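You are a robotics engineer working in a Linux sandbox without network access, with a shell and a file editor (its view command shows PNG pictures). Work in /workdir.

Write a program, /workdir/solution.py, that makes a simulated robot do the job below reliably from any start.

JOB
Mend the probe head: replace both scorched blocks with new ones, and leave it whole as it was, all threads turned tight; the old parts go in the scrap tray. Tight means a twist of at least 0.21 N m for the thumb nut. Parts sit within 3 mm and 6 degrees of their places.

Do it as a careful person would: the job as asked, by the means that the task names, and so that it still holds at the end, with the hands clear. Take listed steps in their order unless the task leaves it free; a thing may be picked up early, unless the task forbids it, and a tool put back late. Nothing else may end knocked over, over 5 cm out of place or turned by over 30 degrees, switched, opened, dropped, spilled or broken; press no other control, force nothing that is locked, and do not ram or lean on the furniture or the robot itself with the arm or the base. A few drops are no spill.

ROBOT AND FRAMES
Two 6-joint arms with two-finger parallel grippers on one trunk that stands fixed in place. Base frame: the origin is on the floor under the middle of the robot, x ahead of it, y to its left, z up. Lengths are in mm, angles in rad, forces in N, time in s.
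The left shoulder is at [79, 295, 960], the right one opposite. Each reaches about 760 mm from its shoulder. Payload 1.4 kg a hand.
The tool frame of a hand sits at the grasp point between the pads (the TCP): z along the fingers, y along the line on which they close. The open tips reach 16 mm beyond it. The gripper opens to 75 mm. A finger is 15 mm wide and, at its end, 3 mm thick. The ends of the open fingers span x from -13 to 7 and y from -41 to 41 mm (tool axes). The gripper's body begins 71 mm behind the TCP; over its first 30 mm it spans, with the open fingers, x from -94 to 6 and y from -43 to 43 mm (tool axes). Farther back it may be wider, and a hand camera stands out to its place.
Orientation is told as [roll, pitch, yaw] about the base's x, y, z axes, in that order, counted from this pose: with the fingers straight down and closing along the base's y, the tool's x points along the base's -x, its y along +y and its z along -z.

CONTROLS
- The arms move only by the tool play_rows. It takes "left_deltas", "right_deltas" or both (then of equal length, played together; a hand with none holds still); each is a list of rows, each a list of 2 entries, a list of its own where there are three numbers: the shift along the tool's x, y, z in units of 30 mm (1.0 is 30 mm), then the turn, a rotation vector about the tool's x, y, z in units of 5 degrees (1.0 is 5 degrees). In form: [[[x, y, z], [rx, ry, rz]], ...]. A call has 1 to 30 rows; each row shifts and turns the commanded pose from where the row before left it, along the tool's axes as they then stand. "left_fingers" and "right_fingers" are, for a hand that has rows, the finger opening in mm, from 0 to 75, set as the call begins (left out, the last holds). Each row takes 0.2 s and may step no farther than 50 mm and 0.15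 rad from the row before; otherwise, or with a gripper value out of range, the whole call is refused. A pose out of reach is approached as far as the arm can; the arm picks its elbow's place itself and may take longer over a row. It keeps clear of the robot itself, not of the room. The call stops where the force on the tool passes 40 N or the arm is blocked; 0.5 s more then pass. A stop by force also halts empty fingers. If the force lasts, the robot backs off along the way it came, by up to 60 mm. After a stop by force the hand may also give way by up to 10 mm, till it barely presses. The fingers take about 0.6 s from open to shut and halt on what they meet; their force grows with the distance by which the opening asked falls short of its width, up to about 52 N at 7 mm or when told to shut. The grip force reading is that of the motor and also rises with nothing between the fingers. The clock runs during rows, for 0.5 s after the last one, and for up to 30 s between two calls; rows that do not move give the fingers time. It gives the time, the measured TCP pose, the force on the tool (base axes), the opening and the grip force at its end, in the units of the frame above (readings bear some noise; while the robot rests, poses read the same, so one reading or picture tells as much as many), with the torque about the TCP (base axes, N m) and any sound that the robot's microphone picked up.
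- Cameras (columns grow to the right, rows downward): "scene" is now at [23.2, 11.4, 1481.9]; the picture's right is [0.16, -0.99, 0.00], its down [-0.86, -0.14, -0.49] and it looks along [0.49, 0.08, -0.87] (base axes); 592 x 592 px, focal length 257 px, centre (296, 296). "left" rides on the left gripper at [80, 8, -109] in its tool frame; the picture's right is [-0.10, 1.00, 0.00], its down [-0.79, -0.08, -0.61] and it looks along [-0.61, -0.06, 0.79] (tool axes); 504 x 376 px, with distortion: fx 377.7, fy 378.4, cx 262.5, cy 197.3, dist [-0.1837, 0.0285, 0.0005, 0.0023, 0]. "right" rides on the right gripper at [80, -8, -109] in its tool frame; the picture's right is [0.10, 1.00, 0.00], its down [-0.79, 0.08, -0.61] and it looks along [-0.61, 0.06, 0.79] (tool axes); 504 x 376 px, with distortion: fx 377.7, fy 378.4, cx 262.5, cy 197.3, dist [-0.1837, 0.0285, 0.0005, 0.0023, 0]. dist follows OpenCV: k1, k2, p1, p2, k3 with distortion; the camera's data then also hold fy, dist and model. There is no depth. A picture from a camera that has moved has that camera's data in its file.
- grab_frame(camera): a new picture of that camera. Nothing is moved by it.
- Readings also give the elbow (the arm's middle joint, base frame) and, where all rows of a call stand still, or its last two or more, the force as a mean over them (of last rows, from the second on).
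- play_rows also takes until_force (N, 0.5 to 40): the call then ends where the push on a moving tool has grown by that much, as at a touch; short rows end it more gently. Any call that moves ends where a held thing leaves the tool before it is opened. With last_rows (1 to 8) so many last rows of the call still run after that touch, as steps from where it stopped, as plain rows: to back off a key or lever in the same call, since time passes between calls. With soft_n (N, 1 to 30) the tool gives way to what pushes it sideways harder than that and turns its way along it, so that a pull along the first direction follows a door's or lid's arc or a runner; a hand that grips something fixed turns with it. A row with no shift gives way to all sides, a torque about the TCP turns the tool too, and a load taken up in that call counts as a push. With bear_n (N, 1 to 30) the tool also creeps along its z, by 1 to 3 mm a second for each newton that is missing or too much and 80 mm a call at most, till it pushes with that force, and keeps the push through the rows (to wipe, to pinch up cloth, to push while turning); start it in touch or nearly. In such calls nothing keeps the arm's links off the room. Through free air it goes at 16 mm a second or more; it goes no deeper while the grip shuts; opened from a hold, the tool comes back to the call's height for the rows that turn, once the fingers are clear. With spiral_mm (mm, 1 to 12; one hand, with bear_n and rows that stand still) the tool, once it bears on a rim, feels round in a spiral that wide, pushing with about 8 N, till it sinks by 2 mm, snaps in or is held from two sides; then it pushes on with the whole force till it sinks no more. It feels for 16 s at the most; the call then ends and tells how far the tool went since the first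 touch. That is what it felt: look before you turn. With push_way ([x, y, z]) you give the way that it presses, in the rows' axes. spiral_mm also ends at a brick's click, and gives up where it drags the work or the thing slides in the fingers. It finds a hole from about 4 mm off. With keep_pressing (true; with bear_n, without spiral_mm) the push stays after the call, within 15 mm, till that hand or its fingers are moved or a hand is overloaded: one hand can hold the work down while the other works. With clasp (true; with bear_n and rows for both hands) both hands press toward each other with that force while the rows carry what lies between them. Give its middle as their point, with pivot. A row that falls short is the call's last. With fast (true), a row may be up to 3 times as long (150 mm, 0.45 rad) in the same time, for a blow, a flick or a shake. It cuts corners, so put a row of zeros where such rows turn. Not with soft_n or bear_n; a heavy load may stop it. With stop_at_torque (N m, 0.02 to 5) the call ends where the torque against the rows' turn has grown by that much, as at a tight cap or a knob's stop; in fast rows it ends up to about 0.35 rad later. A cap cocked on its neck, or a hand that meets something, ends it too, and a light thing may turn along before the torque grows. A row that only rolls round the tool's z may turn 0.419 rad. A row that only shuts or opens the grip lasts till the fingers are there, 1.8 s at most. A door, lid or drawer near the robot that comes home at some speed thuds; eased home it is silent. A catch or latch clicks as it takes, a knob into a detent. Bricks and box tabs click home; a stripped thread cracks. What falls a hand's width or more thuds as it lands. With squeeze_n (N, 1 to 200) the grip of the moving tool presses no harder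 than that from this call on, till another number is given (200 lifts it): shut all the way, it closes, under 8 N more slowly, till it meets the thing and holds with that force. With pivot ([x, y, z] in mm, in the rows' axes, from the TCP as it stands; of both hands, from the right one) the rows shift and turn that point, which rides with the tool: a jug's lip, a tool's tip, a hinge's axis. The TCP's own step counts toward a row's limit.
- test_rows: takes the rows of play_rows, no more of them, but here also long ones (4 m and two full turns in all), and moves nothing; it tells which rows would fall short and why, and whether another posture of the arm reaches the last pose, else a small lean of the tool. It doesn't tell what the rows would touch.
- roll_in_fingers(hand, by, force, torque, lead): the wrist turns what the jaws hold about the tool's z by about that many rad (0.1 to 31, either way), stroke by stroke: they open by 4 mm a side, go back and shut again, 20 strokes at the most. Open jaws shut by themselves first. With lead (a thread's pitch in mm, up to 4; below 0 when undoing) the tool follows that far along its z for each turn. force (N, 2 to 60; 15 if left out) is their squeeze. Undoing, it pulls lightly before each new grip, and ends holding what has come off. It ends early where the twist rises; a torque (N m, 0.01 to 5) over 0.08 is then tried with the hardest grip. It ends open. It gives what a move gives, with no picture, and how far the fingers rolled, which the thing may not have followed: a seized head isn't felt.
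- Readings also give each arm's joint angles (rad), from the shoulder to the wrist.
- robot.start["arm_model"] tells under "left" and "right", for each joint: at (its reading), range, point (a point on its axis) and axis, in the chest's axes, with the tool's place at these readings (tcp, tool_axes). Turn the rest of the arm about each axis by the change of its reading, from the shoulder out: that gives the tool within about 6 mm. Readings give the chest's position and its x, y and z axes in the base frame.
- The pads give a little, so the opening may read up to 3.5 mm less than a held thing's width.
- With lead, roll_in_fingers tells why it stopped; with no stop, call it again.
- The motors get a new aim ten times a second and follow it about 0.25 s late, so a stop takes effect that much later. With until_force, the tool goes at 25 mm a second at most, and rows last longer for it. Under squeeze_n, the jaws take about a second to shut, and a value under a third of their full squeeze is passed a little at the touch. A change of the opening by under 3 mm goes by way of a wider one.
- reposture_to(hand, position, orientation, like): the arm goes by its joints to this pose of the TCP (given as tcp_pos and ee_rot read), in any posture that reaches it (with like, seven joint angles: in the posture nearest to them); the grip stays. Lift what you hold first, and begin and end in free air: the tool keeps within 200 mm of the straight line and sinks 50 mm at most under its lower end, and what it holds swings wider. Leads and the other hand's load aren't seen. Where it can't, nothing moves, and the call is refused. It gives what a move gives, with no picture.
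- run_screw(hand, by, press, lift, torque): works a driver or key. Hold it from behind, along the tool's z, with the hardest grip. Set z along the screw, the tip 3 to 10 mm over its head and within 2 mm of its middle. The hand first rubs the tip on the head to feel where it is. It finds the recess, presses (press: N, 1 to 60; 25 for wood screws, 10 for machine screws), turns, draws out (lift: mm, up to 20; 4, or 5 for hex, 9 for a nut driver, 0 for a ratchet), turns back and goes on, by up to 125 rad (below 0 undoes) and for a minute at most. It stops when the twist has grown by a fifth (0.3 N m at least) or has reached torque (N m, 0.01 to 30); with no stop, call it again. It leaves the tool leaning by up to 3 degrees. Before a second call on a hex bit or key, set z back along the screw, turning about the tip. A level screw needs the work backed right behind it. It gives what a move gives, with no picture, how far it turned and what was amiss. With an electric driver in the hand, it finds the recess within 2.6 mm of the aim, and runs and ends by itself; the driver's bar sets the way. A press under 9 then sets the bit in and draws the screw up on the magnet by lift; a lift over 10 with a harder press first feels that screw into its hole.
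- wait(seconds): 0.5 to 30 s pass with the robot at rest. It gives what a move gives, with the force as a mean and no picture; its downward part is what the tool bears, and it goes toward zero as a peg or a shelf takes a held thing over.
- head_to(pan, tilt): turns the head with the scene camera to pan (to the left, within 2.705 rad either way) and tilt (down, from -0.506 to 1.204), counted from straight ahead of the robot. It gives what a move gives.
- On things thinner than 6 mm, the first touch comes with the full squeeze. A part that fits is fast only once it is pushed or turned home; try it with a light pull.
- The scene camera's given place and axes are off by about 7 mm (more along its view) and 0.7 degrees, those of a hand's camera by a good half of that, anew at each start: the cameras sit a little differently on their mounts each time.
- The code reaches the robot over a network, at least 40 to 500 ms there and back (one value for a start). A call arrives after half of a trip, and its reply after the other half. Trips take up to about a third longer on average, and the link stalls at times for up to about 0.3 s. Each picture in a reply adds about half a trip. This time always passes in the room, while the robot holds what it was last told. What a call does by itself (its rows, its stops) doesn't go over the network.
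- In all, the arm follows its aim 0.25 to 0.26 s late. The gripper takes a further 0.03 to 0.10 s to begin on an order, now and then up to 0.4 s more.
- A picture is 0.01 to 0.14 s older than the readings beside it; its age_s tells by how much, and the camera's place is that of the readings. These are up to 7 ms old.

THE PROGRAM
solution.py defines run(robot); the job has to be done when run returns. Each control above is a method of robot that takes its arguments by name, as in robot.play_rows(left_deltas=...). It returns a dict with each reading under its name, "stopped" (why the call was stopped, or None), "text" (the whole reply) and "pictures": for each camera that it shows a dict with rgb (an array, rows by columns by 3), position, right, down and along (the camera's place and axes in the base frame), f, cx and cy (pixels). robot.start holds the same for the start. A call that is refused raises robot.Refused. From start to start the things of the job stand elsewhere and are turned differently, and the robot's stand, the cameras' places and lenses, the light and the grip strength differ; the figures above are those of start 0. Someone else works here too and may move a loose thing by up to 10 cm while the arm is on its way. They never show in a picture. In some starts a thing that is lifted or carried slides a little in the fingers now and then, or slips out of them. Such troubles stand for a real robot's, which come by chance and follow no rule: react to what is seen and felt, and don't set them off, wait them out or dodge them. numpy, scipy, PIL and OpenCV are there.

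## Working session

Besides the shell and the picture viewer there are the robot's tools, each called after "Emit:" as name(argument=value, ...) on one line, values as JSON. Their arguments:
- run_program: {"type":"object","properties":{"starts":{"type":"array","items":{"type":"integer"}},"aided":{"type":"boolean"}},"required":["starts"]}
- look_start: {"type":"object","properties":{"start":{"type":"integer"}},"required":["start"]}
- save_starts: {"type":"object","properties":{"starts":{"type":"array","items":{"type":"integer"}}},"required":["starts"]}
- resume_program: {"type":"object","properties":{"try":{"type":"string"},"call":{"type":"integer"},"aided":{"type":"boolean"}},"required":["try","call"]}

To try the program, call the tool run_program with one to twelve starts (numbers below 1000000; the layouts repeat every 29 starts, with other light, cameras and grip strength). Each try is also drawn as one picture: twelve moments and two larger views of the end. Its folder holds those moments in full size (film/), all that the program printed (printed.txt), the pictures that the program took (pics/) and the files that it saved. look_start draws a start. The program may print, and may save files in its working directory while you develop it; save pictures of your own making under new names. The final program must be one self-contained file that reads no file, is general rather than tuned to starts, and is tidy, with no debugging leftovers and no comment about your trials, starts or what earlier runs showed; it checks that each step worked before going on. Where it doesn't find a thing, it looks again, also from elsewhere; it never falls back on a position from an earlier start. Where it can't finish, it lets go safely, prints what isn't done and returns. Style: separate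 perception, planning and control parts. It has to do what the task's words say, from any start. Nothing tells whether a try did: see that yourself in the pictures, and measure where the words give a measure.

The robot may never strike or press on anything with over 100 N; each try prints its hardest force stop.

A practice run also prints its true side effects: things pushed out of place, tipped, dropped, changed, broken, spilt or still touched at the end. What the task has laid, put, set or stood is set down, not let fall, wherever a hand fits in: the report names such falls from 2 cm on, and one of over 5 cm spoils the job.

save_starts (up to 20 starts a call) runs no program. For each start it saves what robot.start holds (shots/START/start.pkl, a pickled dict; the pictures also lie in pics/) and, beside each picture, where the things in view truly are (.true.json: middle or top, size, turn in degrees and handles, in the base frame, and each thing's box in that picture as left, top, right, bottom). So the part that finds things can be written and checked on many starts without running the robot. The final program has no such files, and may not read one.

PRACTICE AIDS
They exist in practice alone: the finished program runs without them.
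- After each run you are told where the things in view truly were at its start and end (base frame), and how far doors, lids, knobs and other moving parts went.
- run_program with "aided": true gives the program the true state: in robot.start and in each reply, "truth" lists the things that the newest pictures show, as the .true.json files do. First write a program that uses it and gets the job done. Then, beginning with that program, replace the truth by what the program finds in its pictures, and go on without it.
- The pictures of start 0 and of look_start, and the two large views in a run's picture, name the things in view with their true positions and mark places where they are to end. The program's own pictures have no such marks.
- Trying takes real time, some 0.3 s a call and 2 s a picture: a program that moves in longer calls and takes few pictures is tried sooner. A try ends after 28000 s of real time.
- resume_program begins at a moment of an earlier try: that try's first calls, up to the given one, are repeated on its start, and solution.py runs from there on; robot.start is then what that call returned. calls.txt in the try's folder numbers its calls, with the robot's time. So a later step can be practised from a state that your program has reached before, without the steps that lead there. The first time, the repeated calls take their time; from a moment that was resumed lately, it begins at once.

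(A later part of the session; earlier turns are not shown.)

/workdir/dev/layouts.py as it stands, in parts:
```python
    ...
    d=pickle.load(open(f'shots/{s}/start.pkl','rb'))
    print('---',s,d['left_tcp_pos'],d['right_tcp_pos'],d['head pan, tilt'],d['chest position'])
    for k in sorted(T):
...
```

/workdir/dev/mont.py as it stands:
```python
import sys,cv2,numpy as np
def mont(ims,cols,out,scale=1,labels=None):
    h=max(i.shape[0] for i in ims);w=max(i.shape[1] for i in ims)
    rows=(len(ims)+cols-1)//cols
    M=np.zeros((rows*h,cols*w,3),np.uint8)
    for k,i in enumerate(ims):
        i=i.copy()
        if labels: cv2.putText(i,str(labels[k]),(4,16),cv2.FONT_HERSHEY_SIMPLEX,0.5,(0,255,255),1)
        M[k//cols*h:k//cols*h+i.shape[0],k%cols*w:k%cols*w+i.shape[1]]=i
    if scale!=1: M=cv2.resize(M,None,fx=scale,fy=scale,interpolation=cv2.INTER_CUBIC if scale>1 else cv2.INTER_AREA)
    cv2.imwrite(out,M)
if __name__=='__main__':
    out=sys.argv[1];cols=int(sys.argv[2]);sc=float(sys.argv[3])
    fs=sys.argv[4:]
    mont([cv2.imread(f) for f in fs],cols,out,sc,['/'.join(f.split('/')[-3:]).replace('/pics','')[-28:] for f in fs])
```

View /workdir/v/a.png

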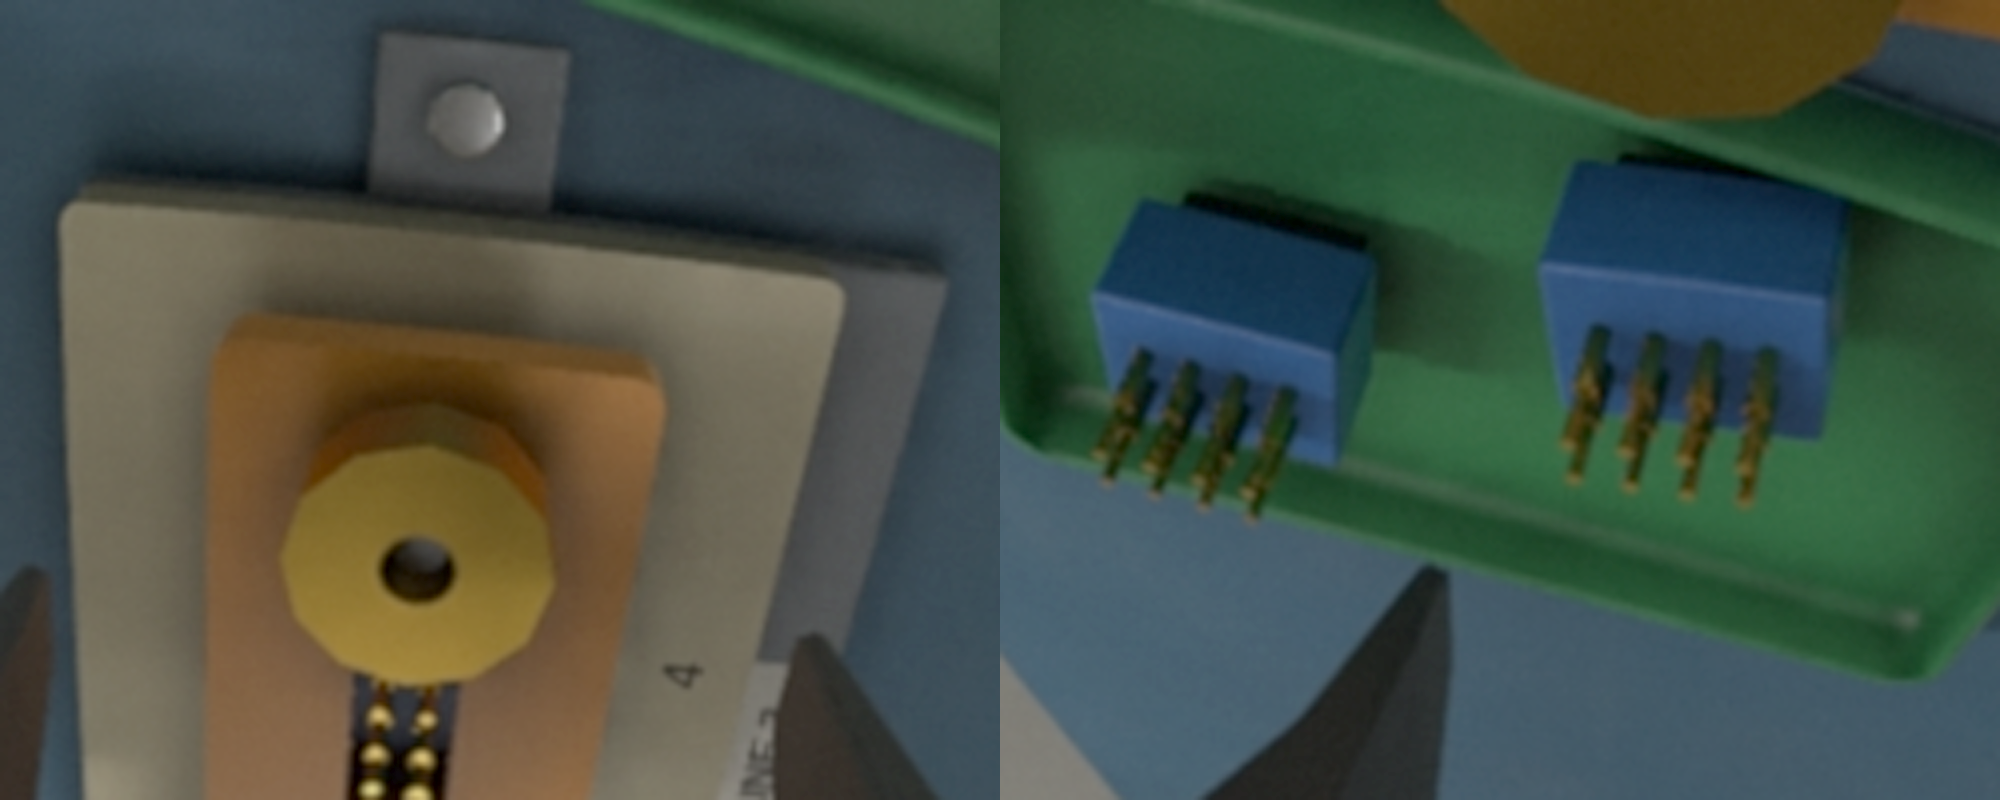

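```bash
mkdir -p /workdir/src; cd /workdir; cat > src/a_geometry.py <<'E'
import math

import cv2
import numpy as np
from scipy.spatial.transform import Rotation

# =============================================================================
# Geometry. Lengths are in mm, poses are 4 x 4 matrices.
# =============================================================================

UP = np.array([0.0, 0.0, 1.0])
FINGERS_DOWN = np.diag([-1.0, 1.0, -1.0])
DEG = math.pi / 180


def pose(position=(0, 0, 0), axes=None):
    matrix = np.eye(4)
    matrix[:3, 3] = position
    if axes is not None:
        matrix[:3, :3] = axes
    return matrix


def inverse(matrix):
    return pose(-matrix[:3, :3].T @ matrix[:3, 3], matrix[:3, :3].T)


def apply(matrix, points):
    return np.asarray(points, float) @ matrix[:3, :3].T + matrix[:3, 3]


def turn(vector):
    return Rotation.from_rotvec(np.array(vector, float)).as_matrix()


def turn_vector(axes):
    return Rotation.from_matrix(axes[:3, :3]).as_rotvec()


def upright(position, yaw=0.0):
    return pose(position, turn(UP * yaw))


def yaw_of(matrix):
    return math.atan2(matrix[1, 0], matrix[0, 0])


def lean_of(matrix):
    return math.acos(min(1.0, max(-1.0, matrix[2, 2])))


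def wrap(angle, period=2 * math.pi):
    return (angle + period / 2) % period - period / 2


def shifted(matrix, shift):
    return pose(matrix[:3, 3] + shift, matrix[:3, :3])


def unit(vectors):
    return vectors / np.maximum(np.linalg.norm(vectors, axis=-1, keepdims=True), 1e-9)


def twist_pose(twist):
    """The small motion given by a shift and a turn about the origin."""
    spin = turn(twist[3:])
    return pose(turn(twist[3:] / 2) @ twist[:3], spin)


def freedom(frame, shifts, turns):
    """Twists (6 x n) along and about the axes of a frame, one standard deviation each."""
    shifts, turns = np.broadcast_to(shifts, 3), np.broadcast_to(turns, 3)
    columns = []
    for axis, shift, angle in zip(frame[:3, :3].T, shifts, turns):
        if shift:
            columns.append(np.r_[axis, 0, 0, 0] * shift)
        if angle:
            columns.append(np.r_[np.cross(frame[:3, 3], axis), axis] * angle)
    return np.array(columns).T
E
cat > src/b_vision.py <<'E'
# =============================================================================
# Perception, part 1: pictures, and fitting the edges of a known shape to them
# =============================================================================

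# Colours as (log red/green, log blue/green): the middle and the spread.
COLOURS = {
    "orange": ((0.55, -1.05), (0.22, 0.50)),
    "brass": ((0.28, -1.20), (0.22, 0.55)),
    "beige": ((0.04, -0.27), (0.11, 0.15)),
    "grey": ((0.00, 0.00), (0.13, 0.14)),
    "blue": ((-0.85, 0.58), (0.55, 0.20)),
    "bench": ((-0.42, 0.22), (0.25, 0.14)),
    "green": ((-0.90, -0.65), (0.45, 0.30)),
    "red": ((1.45, -0.05), (0.50, 0.40)),
}


class Picture:
    """One camera picture with its lens and its colour maps."""

    def __init__(self, data, cast=(0.0, 0.0)):
        self.rgb = np.asarray(data["rgb"], np.float32)
        self.height, self.width = self.rgb.shape[:2]
        self.focal = np.array([data["f"], data.get("fy", data["f"])], float)
        self.centre = np.array([data["cx"], data["cy"]], float)
        self.dist = np.array(data.get("dist", np.zeros(5)), float)
        axes = np.column_stack([data["right"], data["down"], data["along"]])
        self.given_pose = pose(data["position"], Rotation.from_matrix(axes).as_matrix())
        self.smooth = cv2.GaussianBlur(self.rgb, (0, 0), 0.7)
        logs = np.log(self.smooth + 4.0)
        self.chroma = np.dstack([logs[..., 0] - logs[..., 1], logs[..., 2] - logs[..., 1]]) - np.float32(cast)
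        self.hidden = np.zeros((self.height, self.width), bool)
        self.maps = {}

    def colour(self, name):
        """How well each pixel matches a colour, from 0 to 1."""
        if name not in self.maps:
            if name is None:
                self.maps[name] = np.ones((self.height, self.width), np.float32)
            else:
                middle, spread = COLOURS[name]
                far = (((self.chroma - np.float32(middle)) / np.float32(spread)) ** 2).sum(axis=2)
                self.maps[name] = 1 / (1 + (far / 2) ** 2)
        return self.maps[name]

    def project(self, points):
        """Pixels of points given in the camera's frame."""
        flat = points[..., :2] / np.maximum(points[..., 2:], 1.0)
        flat = flat * np.minimum(1, 1.3 / np.maximum(np.linalg.norm(flat, axis=-1, keepdims=True), 1e-9)) \
            if self.dist.any() else flat
        x, y = flat[..., 0], flat[..., 1]
        k1, k2, p1, p2, k3 = self.dist
        r2 = x * x + y * y
        radial = 1 + r2 * (k1 + r2 * (k2 + r2 * k3))
        bent = np.stack([x * radial + 2 * p1 * x * y + p2 * (r2 + 2 * x * x),
                         y * radial + 2 * p2 * x * y + p1 * (r2 + 2 * y * y)], axis=-1)
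        return bent * self.focal + self.centre

    def rays(self, pixels):
        """Directions in the camera's frame that the pixels look along."""
        matrix = np.array([[self.focal[0], 0, self.centre[0]], [0, self.focal[1], self.centre[1]], [0, 0, 1]])
        flat = cv2.undistortPointsIter(np.asarray(pixels, float).reshape(-1, 1, 2), matrix, self.dist, None, None,
                                       (cv2.TERM_CRITERIA_COUNT, 15, 0)).reshape(-1, 2)
        return np.column_stack([flat, np.ones(len(flat))])

    def shows(self, pixels, border=3):
        """Which pixels lie in the picture and clear of the fingers."""
        x, y = np.rint(pixels[..., 0]).astype(int), np.rint(pixels[..., 1]).astype(int)
        inside = (x >= border) & (y >= border) & (x < self.width - border) & (y < self.height - border)
        return inside & ~self.hidden[np.clip(y, 0, self.height - 1), np.clip(x, 0, self.width - 1)]

    def motion(self, points, twists):
        """Pixel shifts (n x 2 x k) of the points under each of the twists."""
        moves = twists[:3].T[None] + np.cross(twists[3:].T[None], points[:, None])
        return (self.project(points[:, None] + 0.01 * moves) - self.project(points)[:, None]).transpose(0, 2, 1) * 100


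def sample(image, pixels):
    pixels = np.asarray(pixels, np.float32)
    grid = pixels.reshape(len(pixels), -1, 2)
    values = cv2.remap(image, grid[..., 0], grid[..., 1], cv2.INTER_LINEAR, borderMode=cv2.BORDER_REPLICATE)
    return values.reshape(pixels.shape[:-1] + image.shape[2:])


class Shape:
    """Points on the edges of a rigid thing, and the convex solids that can hide them.

    Each point has the edge's direction, the normals of the two faces that meet there, the ways into
    those faces, and the thing's colour.
    """

    FIELDS = ("points", "along", "normals", "inward", "colours", "alone")

    def __init__(self):
        self.points, self.along = np.zeros((0, 3)), np.zeros((0, 3))
        self.normals, self.inward = np.zeros((0, 2, 3)), np.zeros((0, 2, 3))
        self.colours, self.alone = np.zeros(0, object), np.zeros(0, bool)
        self.solids = []

    def edge(self, start, end, normals, inward, colour, alone, step):
        start, end = np.array(start, float), np.array(end, float)
        count = max(1, round(np.linalg.norm(end - start) / step))
        part = Shape()
        part.points = start + np.outer((np.arange(count) + 0.5) / count, end - start)
        part.along = np.tile(unit(end - start), (count, 1))
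        part.normals, part.inward = np.tile(normals, (count, 1, 1)), np.tile(inward, (count, 1, 1))
        part.colours, part.alone = np.full(count, colour, object), np.full(count, alone)
        return self.add(part)

    def prism(self, outline, low, high, colour, edges="top bottom sides", hole=False, alone=True, step=3.0,
              corner=0.0):
        """An upright prism over a counter-clockwise outline. Alone: its surroundings have another colour."""
        outline = np.column_stack([outline, np.zeros(len(outline))])
        ways = unit(np.roll(outline, -1, axis=0) - outline)
        outward = np.cross(ways, UP) * (-1 if hole else 1)
        for i, (a, b) in enumerate(zip(outline, np.roll(outline, -1, axis=0))):
            a_in, b_in, out = a + ways[i] * corner, b - ways[i] * corner, outward[i]
            if "top" in edges:
                second = np.zeros(3) if hole else out
                self.edge(a_in + UP * high, b_in + UP * high, [UP, second], [-out, -UP], colour, alone, step)
            if "bottom" in edges:
                self.edge(a_in + UP * low, b_in + UP * low, [-UP, out], [-out, UP], colour, alone, step)
            if "sides" in edges:
                self.edge(a + UP * (low + 1), a + UP * (high - 1), [outward[i - 1], out], [-ways[i - 1], ways[i]],
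                          colour, alone, step)
        if not hole:
            normals = np.vstack([outward, UP, -UP])
            self.solids.append((normals, np.r_[(outward * outline).sum(axis=1), high, -low]))
        return self

    def add(self, other, place=None, only_hiding=False):
        place = np.eye(4) if place is None else place
        axes = place[:3, :3].T
        if not only_hiding:
            moved = (apply(place, other.points), other.along @ axes, other.normals @ axes, other.inward @ axes,
                     other.colours, other.alone)
            for field, values in zip(self.FIELDS, moved):
                setattr(self, field, np.concatenate([getattr(self, field), values]))
        self.solids += [(n @ axes, d + n @ axes @ place[:3, 3]) for n, d in other.solids]
        return self

    def hides(self, eye, points, skin=0.4):
        """Which points a solid hides from the eye."""
        hidden = np.zeros(len(points), bool)
        for normals, offsets in self.solids:
            room = offsets - skin - normals @ eye
            rate = (points - eye) @ normals.T
            with np.errstate(divide="ignore", invalid="ignore"):
                cross = room / rate
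            enter = np.where(rate < 0, cross, 0).max(axis=1)
            leave = np.where(rate >= 0, cross, 1).min(axis=1)
            hidden |= np.maximum(enter, 0) < np.minimum(leave, 1)
        return hidden


def rectangle(length, width, x=0.0, y=0.0):
    return np.array([[-1, -1], [1, -1], [1, 1], [-1, 1]]) * [length / 2, width / 2] + [x, y]


def circle(radius, x=0.0, y=0.0, sides=20):
    angles = np.arange(sides) * 2 * math.pi / sides
    return np.column_stack([np.cos(angles), np.sin(angles)]) * radius + [x, y]


class Outline:
    """The edge points of a shape that a picture should show, for one pose in the camera's frame."""

    def __init__(self, picture, shape, place, border=3):
        eye = inverse(place)[:3, 3]
        facing = np.einsum("nfk,nk->nf", shape.normals, unit(eye - shape.points))
        front = facing > 0.12
        points = apply(place, shape.points)
        pixels = picture.project(points)
        keep = front.any(axis=1) & (points[:, 2] > 25) & (picture.shows(pixels, border) if border else True)
        index = np.flatnonzero(keep)
        index = index[~shape.hides(eye, shape.points[index])]
        self.index, self.points, self.pixels = index, points[index], pixels[index]
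        self.crease = front[index].all(axis=1)
        self.colours, self.alone = shape.colours[index], shape.alone[index] & ~self.crease
        self.along = unit(picture.project(apply(place, shape.points[index] + shape.along[index])) - self.pixels)
        across = self.along[:, ::-1] * [1, -1]
        inward = shape.inward[index, facing[index].argmax(axis=1)]
        inner = picture.project(apply(place, shape.points[index] + inward)) - self.pixels
        self.across = across * np.where((across * inner).sum(axis=1) > 0, -1, 1)[:, None]

    def __len__(self):
        return len(self.index)

    def edges_near(self, picture, reach, count=3):
        """Offsets along each outward normal of the likeliest picture edges, and their strengths."""
        steps = np.arange(-reach - 3, reach + 4, dtype=np.float32)
        lines = self.pixels[:, None] + steps[None, :, None] * self.across[:, None]
        profile = sum(sample(picture.smooth, lines + side * self.along[:, None]) for side in (-1.2, 0, 1.2)) / 3
        match = np.zeros(lines.shape[:2], np.float32)
        for name in set(self.colours):
            chosen = self.colours == name
            match[chosen] = sample(picture.colour(name), lines[chosen])
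        slope = np.linalg.norm(profile[:, 2:] - profile[:, :-2], axis=2)
        contrast = slope[:, 2:-2] / (profile[:, 3:-3].mean(axis=2) + 25)
        inner, outer = np.maximum(match[:, :-6], match[:, 1:-5]), match[:, 6:]
        fits = inner * np.where(self.crease[:, None], outer, np.where(self.alone[:, None], 1 - 0.8 * outer, 1))
        before, here, after = slope[:, 1:-3], slope[:, 2:-2], slope[:, 3:-1]
        peak = (here >= before) & (here > after) & picture.shows(lines[:, 3:-3], 2)
        strength = peak * fits * contrast ** 2 / (contrast ** 2 + 0.12 ** 2)
        offsets = steps[3:-3] + 0.5 * (before - after) / np.minimum(before - 2 * here + after, -1e-6)
        best = np.argsort(-strength, axis=1)[:, :count]
        strength = np.take_along_axis(strength, best, 1)
        return np.where(strength > 0, np.take_along_axis(offsets, best, 1), 0), strength


class Fit:
    """A shape's pose in the camera's frame, with the measures of how far it can be trusted."""

    def __init__(self, place, support, count, information, outline=None, offsets=None, weights=None):
        self.place, self.support, self.count, self.information = place, support, count, information
        self.outline, self.offsets, self.weights = outline, offsets, weights


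def search_shape(picture, shape, place, twists, rounds=4, tries=1200):
    """Finds a shape roughly, by drawing poses and keeping those whose outline sits on its colours."""
    random = np.random.default_rng(0)
    spread = np.eye(twists.shape[1])
    total = np.zeros(twists.shape[1])
    start = place
    for _ in range(rounds):
        outline = Outline(picture, shape, place, border=0)
        chosen = np.flatnonzero(outline.alone & (np.abs(outline.pixels - picture.centre) < picture.width * 0.6).all(1))
        if len(chosen) < 8:
            break
        chosen = random.permutation(chosen)[:220]
        motion = picture.motion(outline.points[chosen], twists)
        draws = random.normal(size=(tries, len(total))) @ spread.T
        draws[0] = 0
        moves = np.einsum("nak,tk->nta", motion, draws)
        gap = float(np.clip(0.22 * np.sqrt((moves ** 2).mean()), 1.5, 6))
        pixels = outline.pixels[chosen, None] + moves
        step = gap * outline.across[chosen, None]
        score = np.zeros(pixels.shape[:2])
        for name in set(outline.colours[chosen]):
            rows = outline.colours[chosen] == name
            blurred = cv2.GaussianBlur(picture.colour(name), (0, 0), gap * 0.6)
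            score[rows] = sample(blurred, pixels[rows] - step[rows]) - sample(blurred, pixels[rows] + step[rows])
        score = np.where(picture.shows(pixels), score, 0.1).mean(axis=0) - 0.003 * ((draws + total) ** 2).sum(axis=1)
        elite = draws[np.argsort(-score)[:tries // 40]]
        middle = elite[:tries // 150].mean(axis=0)
        total = total + middle
        spread = np.linalg.cholesky(1.3 * np.cov(elite.T).reshape(len(total), -1) + 0.03 * spread @ spread.T)
        place = twist_pose(twists @ total) @ start
    return place


def fit_shape(picture, shape, guess, twists, start=None, reaches=(12, 6, 4)):
    """Draws a shape's edges onto those of the picture. The twists tell how far the guess may be off."""
    size = twists.shape[1]
    values = np.zeros(size)
    if start is not None:
        change = start @ inverse(guess)
        spin = turn_vector(change)
        values = np.linalg.lstsq(twists, np.r_[turn(-spin / 2) @ change[:3, 3], spin], rcond=None)[0]
    result = Fit(guess, 0.0, 0, np.eye(size))
    for reach in reaches:
        outline = Outline(picture, shape, twist_pose(twists @ values) @ guess)
        if len(outline) < 6:
            return Fit(guess, 0.0, 0, np.eye(size))
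        offsets, strength = outline.edges_near(picture, reach)
        slopes = np.einsum("na,nak->nk", outline.across, picture.motion(outline.points, twists))
        change = np.zeros(size)
        for window in np.geomspace(reach / 2, max(0.8, reach / 6), 6):
            misses = offsets - (slopes @ change)[:, None]
            weights = strength * np.exp(-0.5 * (misses / window) ** 2)
            weights /= weights.sum(axis=1, keepdims=True) + 0.12
            trust = 1 / (1.5 + 0.5 * window ** 2)
            information = trust * (slopes.T * weights.sum(axis=1)) @ slopes + np.eye(size)
            change = np.linalg.solve(information, trust * slopes.T @ (weights * offsets).sum(axis=1) - values)
        values = values + change
        found = weights.sum(axis=1)
        result = Fit(twist_pose(twists @ values) @ guess, float(found.mean()), float(found.sum()), information,
                     outline, (weights * offsets).sum(axis=1) / np.maximum(found, 1e-6), found)
    return result
E
cat > dev/dl.py <<'E'
"""dev loader: executes src parts in one namespace"""
import glob,pickle,sys,json,time
for _f in sorted(glob.glob('/workdir/src/[a-z]_*.py')):
    exec(compile(open(_f).read(),_f,'exec'))
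sys.path.insert(0,'/workdir/dev')
from mont import mont
np.set_printoptions(suppress=True,precision=2,linewidth=170)
def readpose(o,h): return pose(o[h+'_tcp_pos'],Rotation.from_euler('xyz',o[h+'_ee_rot']).as_matrix()@FINGERS_DOWN)
def draw(pic,items,scale=2,gamma=0.7):
    im=(255*(pic.rgb[...,::-1]/255)**gamma).astype(np.uint8)
    im=cv2.resize(im,None,fx=scale,fy=scale,interpolation=cv2.INTER_CUBIC)
    for shape,place,col in items:
        o=Outline(pic,shape,place)
        for p in o.pixels:
            cv2.circle(im,(int(((p[0]+.5)*scale-.5)*16),int(((p[1]+.5)*scale-.5)*16)),12,col,-1,cv2.LINE_AA,4)
    return im
def logpics(run):
    """(hand, picture data, last readings, truth)"""
    L=pickle.load(open(run+'/log.pkl','rb'));out=[];last=None
    for n,k,o in L:
        if 'left_tcp_pos' in o: last=o
        if n=='grab_frame': out.append((k['camera'],o['pictures'][k['camera']],last,o.get('truth')))
    return out
E
cat > dev/t1.py <<'E'
from dl import *
def plate():
    s=Shape().prism(rectangle(224,52),33,41,'orange','top bottom',corner=4)
    for x in(-94,94): s.add(Shape().prism(circle(14.8,x),41,58,'brass','top',alone=False))
    return s
S=plate()
F=upright([300,-300,720],-90*DEG)
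ims=[];res=[]
for h,d,o,t in logpics('runs/005_start23')[:19]:
    pic=Picture(d); pic.hidden=cv2.dilate(((pic.smooth.max(2)<50)&(np.arange(376)[:,None]>135)).astype(np.uint8),np.ones((3,3)))>0
    T=readpose(o,h);C=pic.given_pose
    g=inverse(C)@F
    tw=freedom(inverse(C)@T,6,3*DEG)
    t0=time.time();st=search_shape(pic,S,g,tw);t1=time.time()
    f=fit_shape(pic,S,g,tw,st)
    Tt=F@inverse(f.place)@inverse(C)@T
    print(round(f.support,2),int(f.count),(Tt[:3,3]-T[:3,3]),turn_vector(Tt@inverse(T))/DEG,np.array(o['right_joint angles']),round(t1-t0,2),round(time.time()-t1,2))
    ims.append(draw(pic,[(S,g,(0,0,255)),(S,f.place,(0,255,0))],1)); res.append(f.place)
mont(ims[:12],4,'v/a.png')
pickle.dump(res,open('v/p23.pkl','wb'))
E
python3 dev/t1.py
```

```text
0.6 187 [-0.84  1.15  5.22] [ 0.71 -2.67 -0.17] [-0.    0.09  0.    2.05  1.    1.57 -0.01] 0.12 0.01
0.79 232 [-0.35  1.11  4.96] [ 0.85 -3.06 -0.07] [-0.01  0.27  0.    2.24  0.63  1.57 -0.01] 0.09 0.01
0.78 107 [-0.33  2.72  0.87] [ 1.45 -3.25 -0.33] [ 0.11  0.07  0.    2.09  0.99  1.57 -0.67] 0.12 0.01
0.62 107 [0.83 1.07 5.06] [ 1.04 -2.55 -0.41] [ 0.12  0.23  0.    2.29  0.61  1.57 -0.66] 0.11 0.01
0.81 113 [0.66 3.78 5.04] [ 1.29 -2.73 -0.34] [ 0.18 -0.05  0.    2.21  0.99  1.57 -1.38] 0.09 0.01
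0.8 118 [1.14 4.24 5.73] [ 1.32 -2.97 -0.09] [ 0.18  0.13  0.    2.41  0.6   1.57 -1.39] 0.08 0.01
0.8 164 [ 1.55 -1.58  6.35] [ 0.51 -3.28 -0.29] [-0.2   0.15  0.    2.42  0.57  1.57 -1.77] 0.1 0.01
0.77 65 [-1.18  6.55  4.27] [ 1.99 -2.14 -0.11] [ 0.53  0.26  0.    2.29  0.59  1.57 -1.05] 0.05 0.01
0.82 121 [ 0.34  2.34 -0.18] [ 2.18 -3.1  -0.33] [ 0.2   0.33  0.    2.02  1.01  1.71 -0.58] 0.1 0.01
0.84 135 [ 0.72 -0.55  0.62] [ 0.02 -3.37 -0.25] [-0.2   0.3   0.    1.97  1.1   1.43  0.57] 0.1 0.01
0.8 99 [-0.33  0.48  7.09] [ 0.59 -2.71 -0.31] [-0.17  0.04  0.    2.33  0.79  1.57  1.39] 0.09 0.01
0.8 52 [-1.43 -3.43  6.69] [-0.49 -2.91 -0.28] [-0.52  0.26  0.    2.27  0.61  1.57  1.05] 0.05 0.01
0.85 148 [-1.14  5.22  7.98] [ 1.54 -2.42 -0.08] [0.21 0.17 0.   2.41 0.56 1.57 1.77] 0.1 0.01
0.73 164 [-2.64  5.36  6.52] [ 1.69 -2.16 -0.26] [0.33 0.19 0.   2.35 0.52 1.72 1.11] 0.1 0.01
0.81 124 [-2.22  3.07  6.02] [ 1.9  -2.29 -0.02] [0.36 0.19 0.   2.35 0.43 1.63 0.35] 0.07 0.01
0.84 245 [-2.2   0.5   7.76] [ 0.6  -2.67  0.01] [-0.   -0.01  0.    2.6   0.2   1.57  0.01] 0.09 0.01
0.83 248 [-2.8   0.43  8.67] [ 0.54 -2.69 -0.03] [ 0.   -0.14  0.    2.76  0.07  1.57  0.  ] 0.09 0.01
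0.82 152 [-2.66 -2.72  8.24] [-0.46 -3.19 -0.25] [-0.28 -0.11  0.    2.73  0.08  1.45 -0.26] 0.08 0.01
0.81 112 [ 0.73 -2.75  1.02] [-0.31 -4.16 -0.6 ] [-0.26  0.54  0.    1.93  0.83  1.61 -0.27] 0.08 0.01
```

View /workdir/v/a.png

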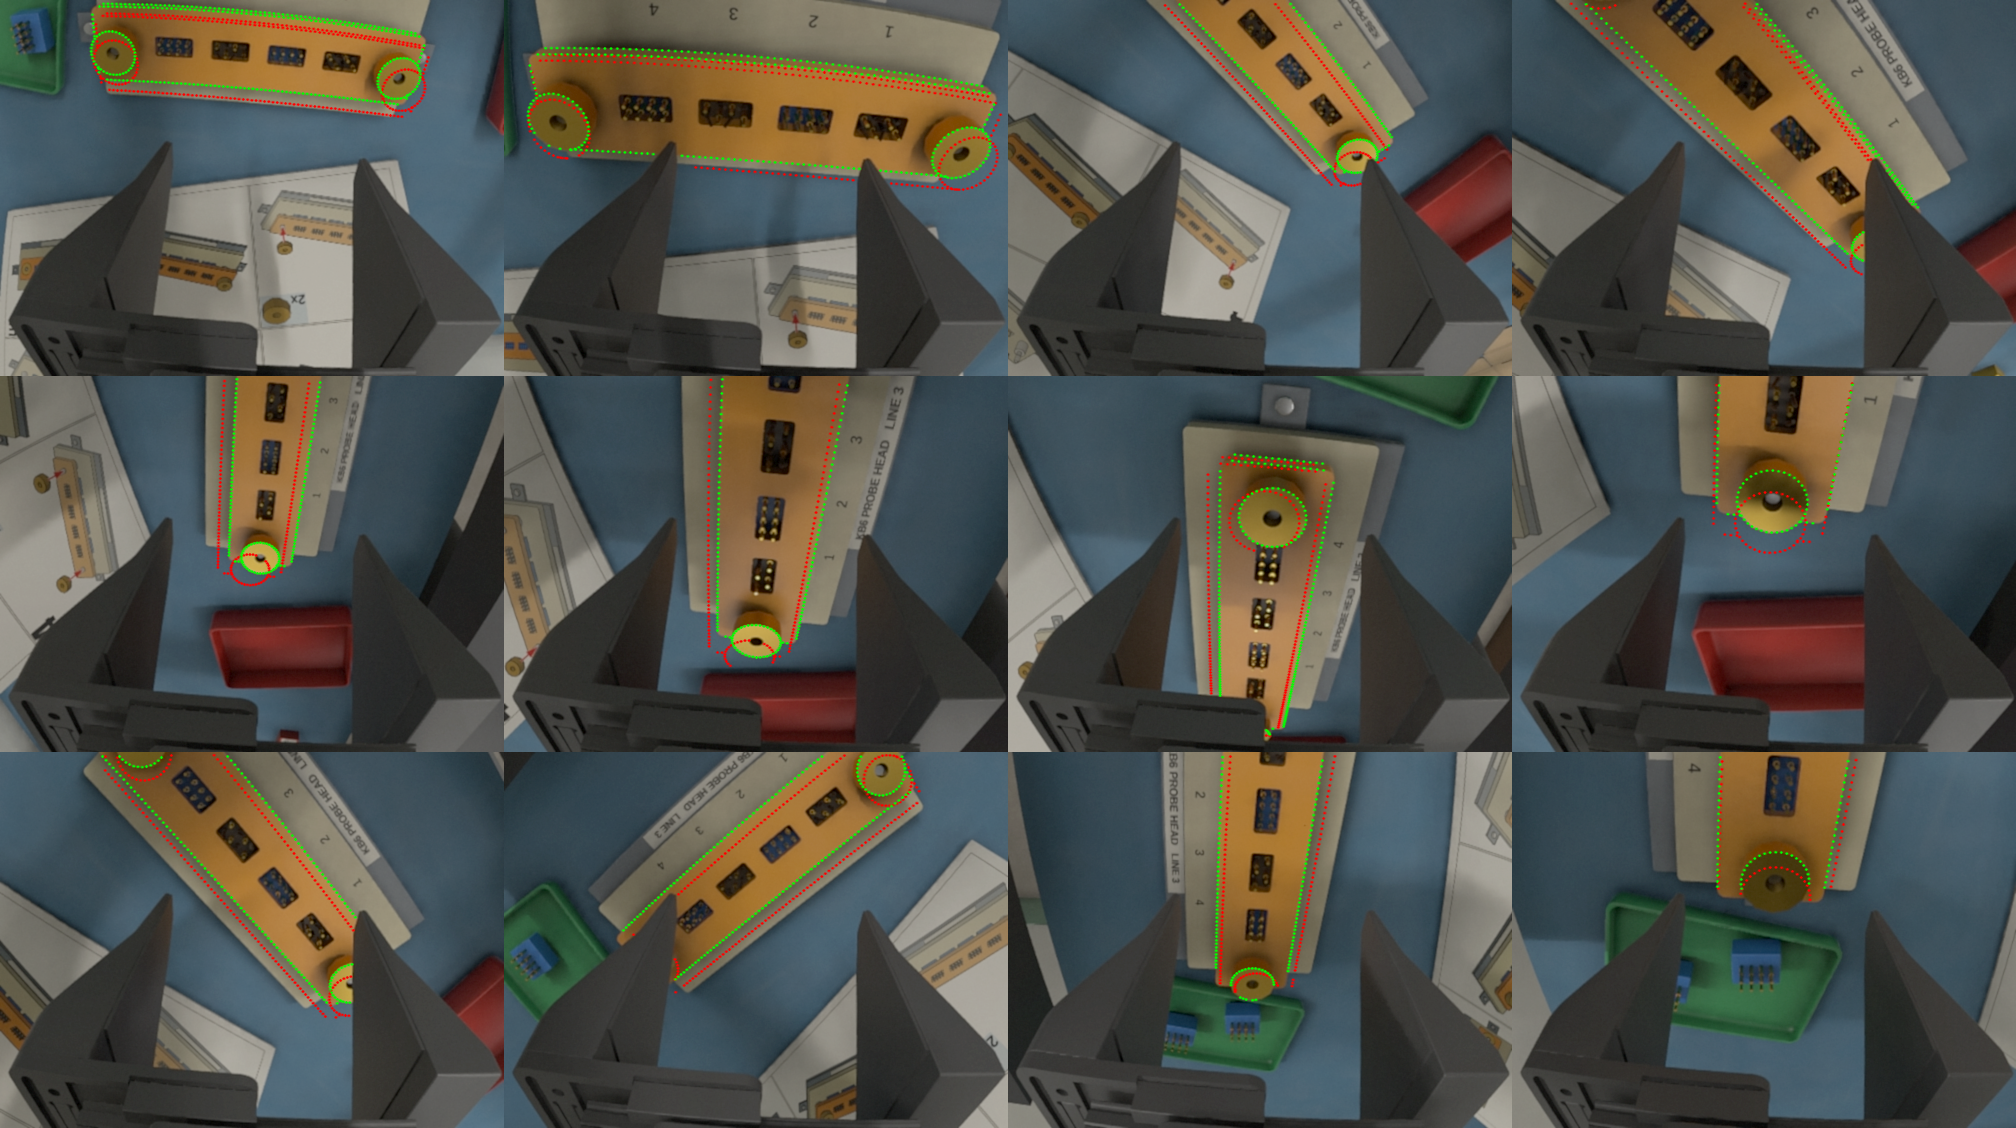

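```bash
cd /workdir; cat > dev/ba.py <<'E'
from dl import *
def bundle(make,par,free,views,iters=8,reaches=(6,4),verbose=True):
    """views: list of [pic,guess,twists,place]; make(par)->Shape with constant point count"""
    for it in range(iters):
        S=make(par); D=[]
        for k in free:
            p=dict(par);p[k]+=0.01;S2=make(p)
            if len(S2.points)!=len(S.points):
                p[k]-=0.02;S2=make(p);D.append(-(S2.points-S.points)*100)
            else: D.append((S2.points-S.points)*100)
        D=np.stack(D,1)
        H=np.eye(len(free))*0.05;b=np.zeros(len(free));sup=[];rs=[]
        for v in views:
            pic,g,tw,pl=v
            f=fit_shape(pic,S,g,tw,pl,reaches=(6,)); v[3]=f.place
            o=Outline(pic,S,f.place); reach=reaches[0] if it<iters//2 else reaches[1]
            off,st=o.edges_near(pic,reach)
            w=st*np.exp(-.5*(off/(reach/2.5))**2); w/=w.sum(1,keepdims=True)+.12
            W=w.sum(1); r=(w*off).sum(1)/np.maximum(W,1e-6)
            A=np.einsum('na,nak->nk',o.across,pic.motion(o.points,tw))
            dP=D[o.index]@f.place[:3,:3].T
            B=np.einsum('na,nka->nk',o.across,(pic.project(o.points[:,None]+.01*dP)-o.pixels[:,None])*100)
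            Haa=(A.T*W)@A+np.eye(A.shape[1])*2;Hab=(A.T*W)@B
            H+=(B.T*W)@B-Hab.T@np.linalg.solve(Haa,Hab); b+=(B.T*W)@r-Hab.T@np.linalg.solve(Haa,(A.T*W)@r)
            sup.append(W.mean());rs.append(np.sqrt((W*r*r).sum()/W.sum()))
        d=np.linalg.solve(H,b)
        for k,x in zip(free,d): par[k]+=float(np.clip(x,-2,2))
    sd=np.sqrt(np.diag(np.linalg.inv(H)))
    if verbose: print('support',np.mean(sup).round(2),'rms',np.mean(rs).round(2),' '.join(f'{k}={par[k]:.2f}({s:.2f})' for k,s in zip(free,sd)))
    return par
def ortho(pic,place,z,x=(-150,150),y=(-80,60),s=5):
    X,Y=np.meshgrid(np.arange(x[0],x[1],1/s),np.arange(y[1],y[0],-1/s))
    P=apply(place,np.stack([X,Y,0*X+z],-1)); px=pic.project(P).astype(np.float32)
    im=cv2.remap(pic.rgb,px[...,0],px[...,1],cv2.INTER_CUBIC)
    im=(255*(np.clip(im[...,::-1],0,255)/255)**.7).astype(np.uint8).copy()
    for a in range(int(np.ceil(x[0]/10))*10,x[1],10):
        for b in range(int(np.ceil(y[0]/10))*10,y[1],10):
            cv2.circle(im,(int((a-x[0])*s),int((y[1]-b)*s)),2 if a%50==0 or b%50==0 else 1,(0,0,255) if a%50==0 or b%50==0 else (255,255,0),-1)
    return im
def crude(pic):
    pic.hidden=cv2.dilate(((pic.smooth.max(2)<50)&(np.arange(376)[:,None]>135)).astype(np.uint8),np.ones((3,3)))>0
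E
cat > dev/t2.py <<'E'
from ba import *
P=pickle.load(open('v/p23.pkl','rb'))
L=logpics('runs/005_start23')
ims=[]
for i,z in[(6,15),(12,15),(14,3),(8,15)]:
    ims.append(ortho(Picture(L[i][1]),P[i],z,s=3))
mont(ims,2,'v/a.png')
E
python3 dev/t2.py
```

```text
(no output)
```

View /workdir/v/a.png

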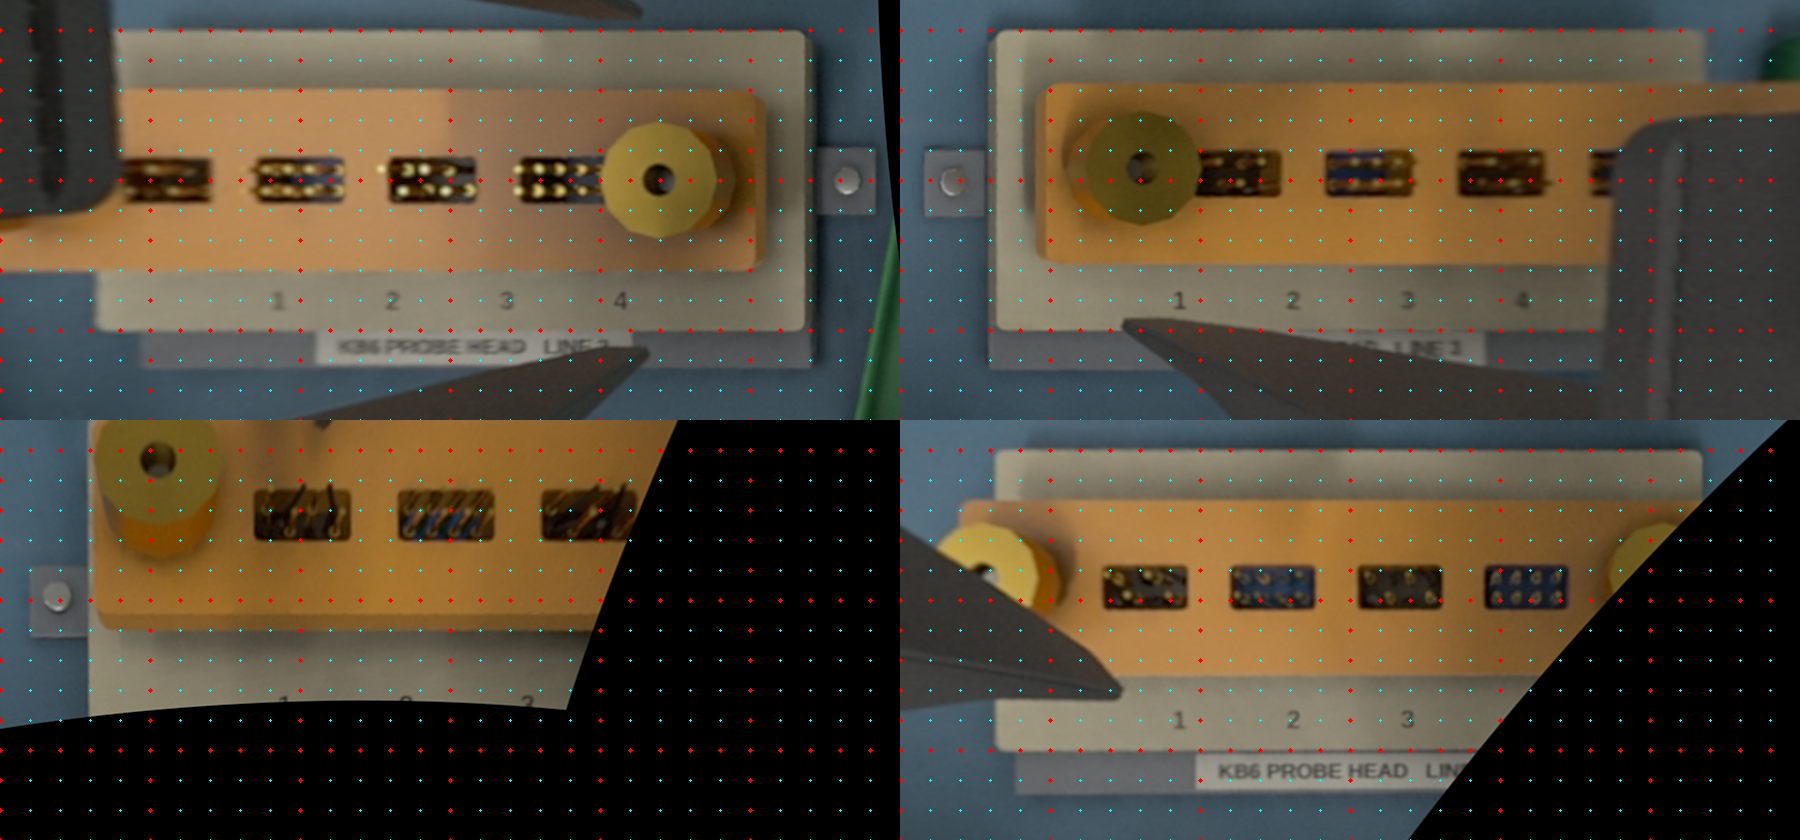

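```bash
cd /workdir; cat > dev/t3.py <<'E'
from ba import *
P=pickle.load(open('v/p23.pkl','rb'))
L=logpics('runs/005_start23')
F=upright([300,-300,720],-90*DEG)
def make(p):
    s=Shape().prism(rectangle(p['pl'],p['pw']),p['pz0'],41,'orange','top bottom',corner=4)
    for x in(-57,-19,19,57): s.prism(rectangle(p['wl'],p['ww'],x),33,41,'orange','top',hole=True,corner=2)
    for x in(-94,94):
        s.prism(circle(p['nr'],x),41,p['nz'],'brass','top',alone=False,step=9)
        s.prism(circle(p['hr'],x,sides=10),41,p['nz'],'brass','top',alone=False,hole=True,step=9)
    s.prism(rectangle(p['bl'],p['bw'],0,p['by']),p['gz'],p['bz'],'beige','top',corner=4)
    s.prism(rectangle(p['gl'],p['gw']+50,0,25-p['gw']/2),0,p['gz'],'grey','top',corner=2)
    s.prism(rectangle(p['tl'],p['tw']),0,p['tz'],'grey','top',corner=1)
    return s
par=dict(pl=224,pw=52,pz0=33,wl=25,ww=13,nr=14.8,nz=58,hr=4,bl=236,bw=100,by=0,bz=15,gz=5,gl=236,gw=68,tl=282,tw=24,tz=3)
V=[]
for (h,d,o,t),pl in zip(L,P):
    pic=Picture(d);crude(pic);C=pic.given_pose
    V.append([pic,inverse(C)@F,freedom(inverse(C)@readpose(o,h),12,6*DEG),pl])
bundle(make,par,list(par),V,iters=10)
pickle.dump([v[3] for v in V],open('v/p23.pkl','wb'))
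S=make(par)
mont([draw(V[i][0],[(S,V[i][3],(0,255,0))],2)[:500] for i in (6,8,12,17)],2,'v/a.png')
for (h,d,o,t),v in zip(L,V):
    T=readpose(o,h);Tt=F@inverse(v[3])@inverse(v[0].given_pose)@T
    print((Tt[:3,3]-T[:3,3]),turn_vector(Tt@inverse(T))/DEG,np.array(o['right_joint angles']))
E
python3 dev/t3.py
```

```text
support 0.8 rms 0.35 pl=224.11(0.14) pw=52.17(0.05) pz0=32.97(0.06) wl=25.56(0.07) ww=13.51(0.05) nr=14.93(0.04) nz=57.95(0.07) hr=4.28(0.06) bl=236.13(0.16) bw=100.24(0.10) by=0.00(0.06) bz=15.07(0.10) gz=5.39(0.25) gl=235.02(0.36) gw=65.14(0.09) tl=279.20(0.27) tw=23.44(0.15) tz=2.70(0.17)
[-1.85  1.07  5.24] [ 0.74 -3.07 -0.17] [-0.    0.09  0.    2.05  1.    1.57 -0.01]
[-0.5   1.27  5.07] [ 0.77 -3.11 -0.1 ] [-0.01  0.27  0.    2.24  0.63  1.57 -0.01]
[0.17 1.73 4.45] [ 0.99 -2.66 -0.52] [ 0.11  0.07  0.    2.09  0.99  1.57 -0.67]
[0.32 1.01 5.22] [ 0.92 -2.96 -0.51] [ 0.12  0.23  0.    2.29  0.61  1.57 -0.66]
[0.54 2.69 5.9 ] [ 1.43 -2.79 -0.39] [ 0.18 -0.05  0.    2.21  0.99  1.57 -1.38]
[1.34 3.39 6.36] [ 1.37 -2.8  -0.12] [ 0.18  0.13  0.    2.41  0.6   1.57 -1.39]
[ 1.29 -1.73  6.55] [ 0.55 -3.58 -0.27] [-0.2   0.15  0.    2.42  0.57  1.57 -1.77]
[-1.3   6.26  4.6 ] [ 2.22 -2.35 -0.24] [ 0.53  0.26  0.    2.29  0.59  1.57 -1.05]
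[0.78 4.29 1.19] [ 1.21 -2.73 -0.58] [ 0.2   0.33  0.    2.02  1.01  1.71 -0.58]
[ 1.73 -2.63  3.08] [ 0.64 -2.67 -0.08] [-0.2   0.3   0.    1.97  1.1   1.43  0.57]
[0.12 0.06 8.36] [ 1.11 -2.43 -0.3 ] [-0.17  0.04  0.    2.33  0.79  1.57  1.39]
[-1.7  -3.57  6.57] [-0.33 -3.23 -0.22] [-0.52  0.26  0.    2.27  0.61  1.57  1.05]
[-1.43  5.34  8.14] [ 1.54 -2.7  -0.08] [0.21 0.17 0.   2.41 0.56 1.57 1.77]
[-2.77  5.26  6.14] [ 1.73 -2.47 -0.22] [0.33 0.19 0.   2.35 0.52 1.72 1.11]
[-2.42  3.39  6.19] [ 1.44 -2.37 -0.3 ] [0.36 0.19 0.   2.35 0.43 1.63 0.35]
[-2.39  0.48  7.73] [ 0.6  -2.83  0.01] [-0.   -0.01  0.    2.6   0.2   1.57  0.01]
[-2.97  0.27  8.61] [ 0.58 -2.85  0.03] [ 0.   -0.14  0.    2.76  0.07  1.57  0.  ]
[-3.25 -2.88  8.75] [-0.22 -3.1   0.02] [-0.28 -0.11  0.    2.73  0.08  1.45 -0.26]
[ 0.87 -2.91  2.19] [ 0.07 -3.41 -0.5 ] [-0.26  0.54  0.    1.93  0.83  1.61 -0.27]
```

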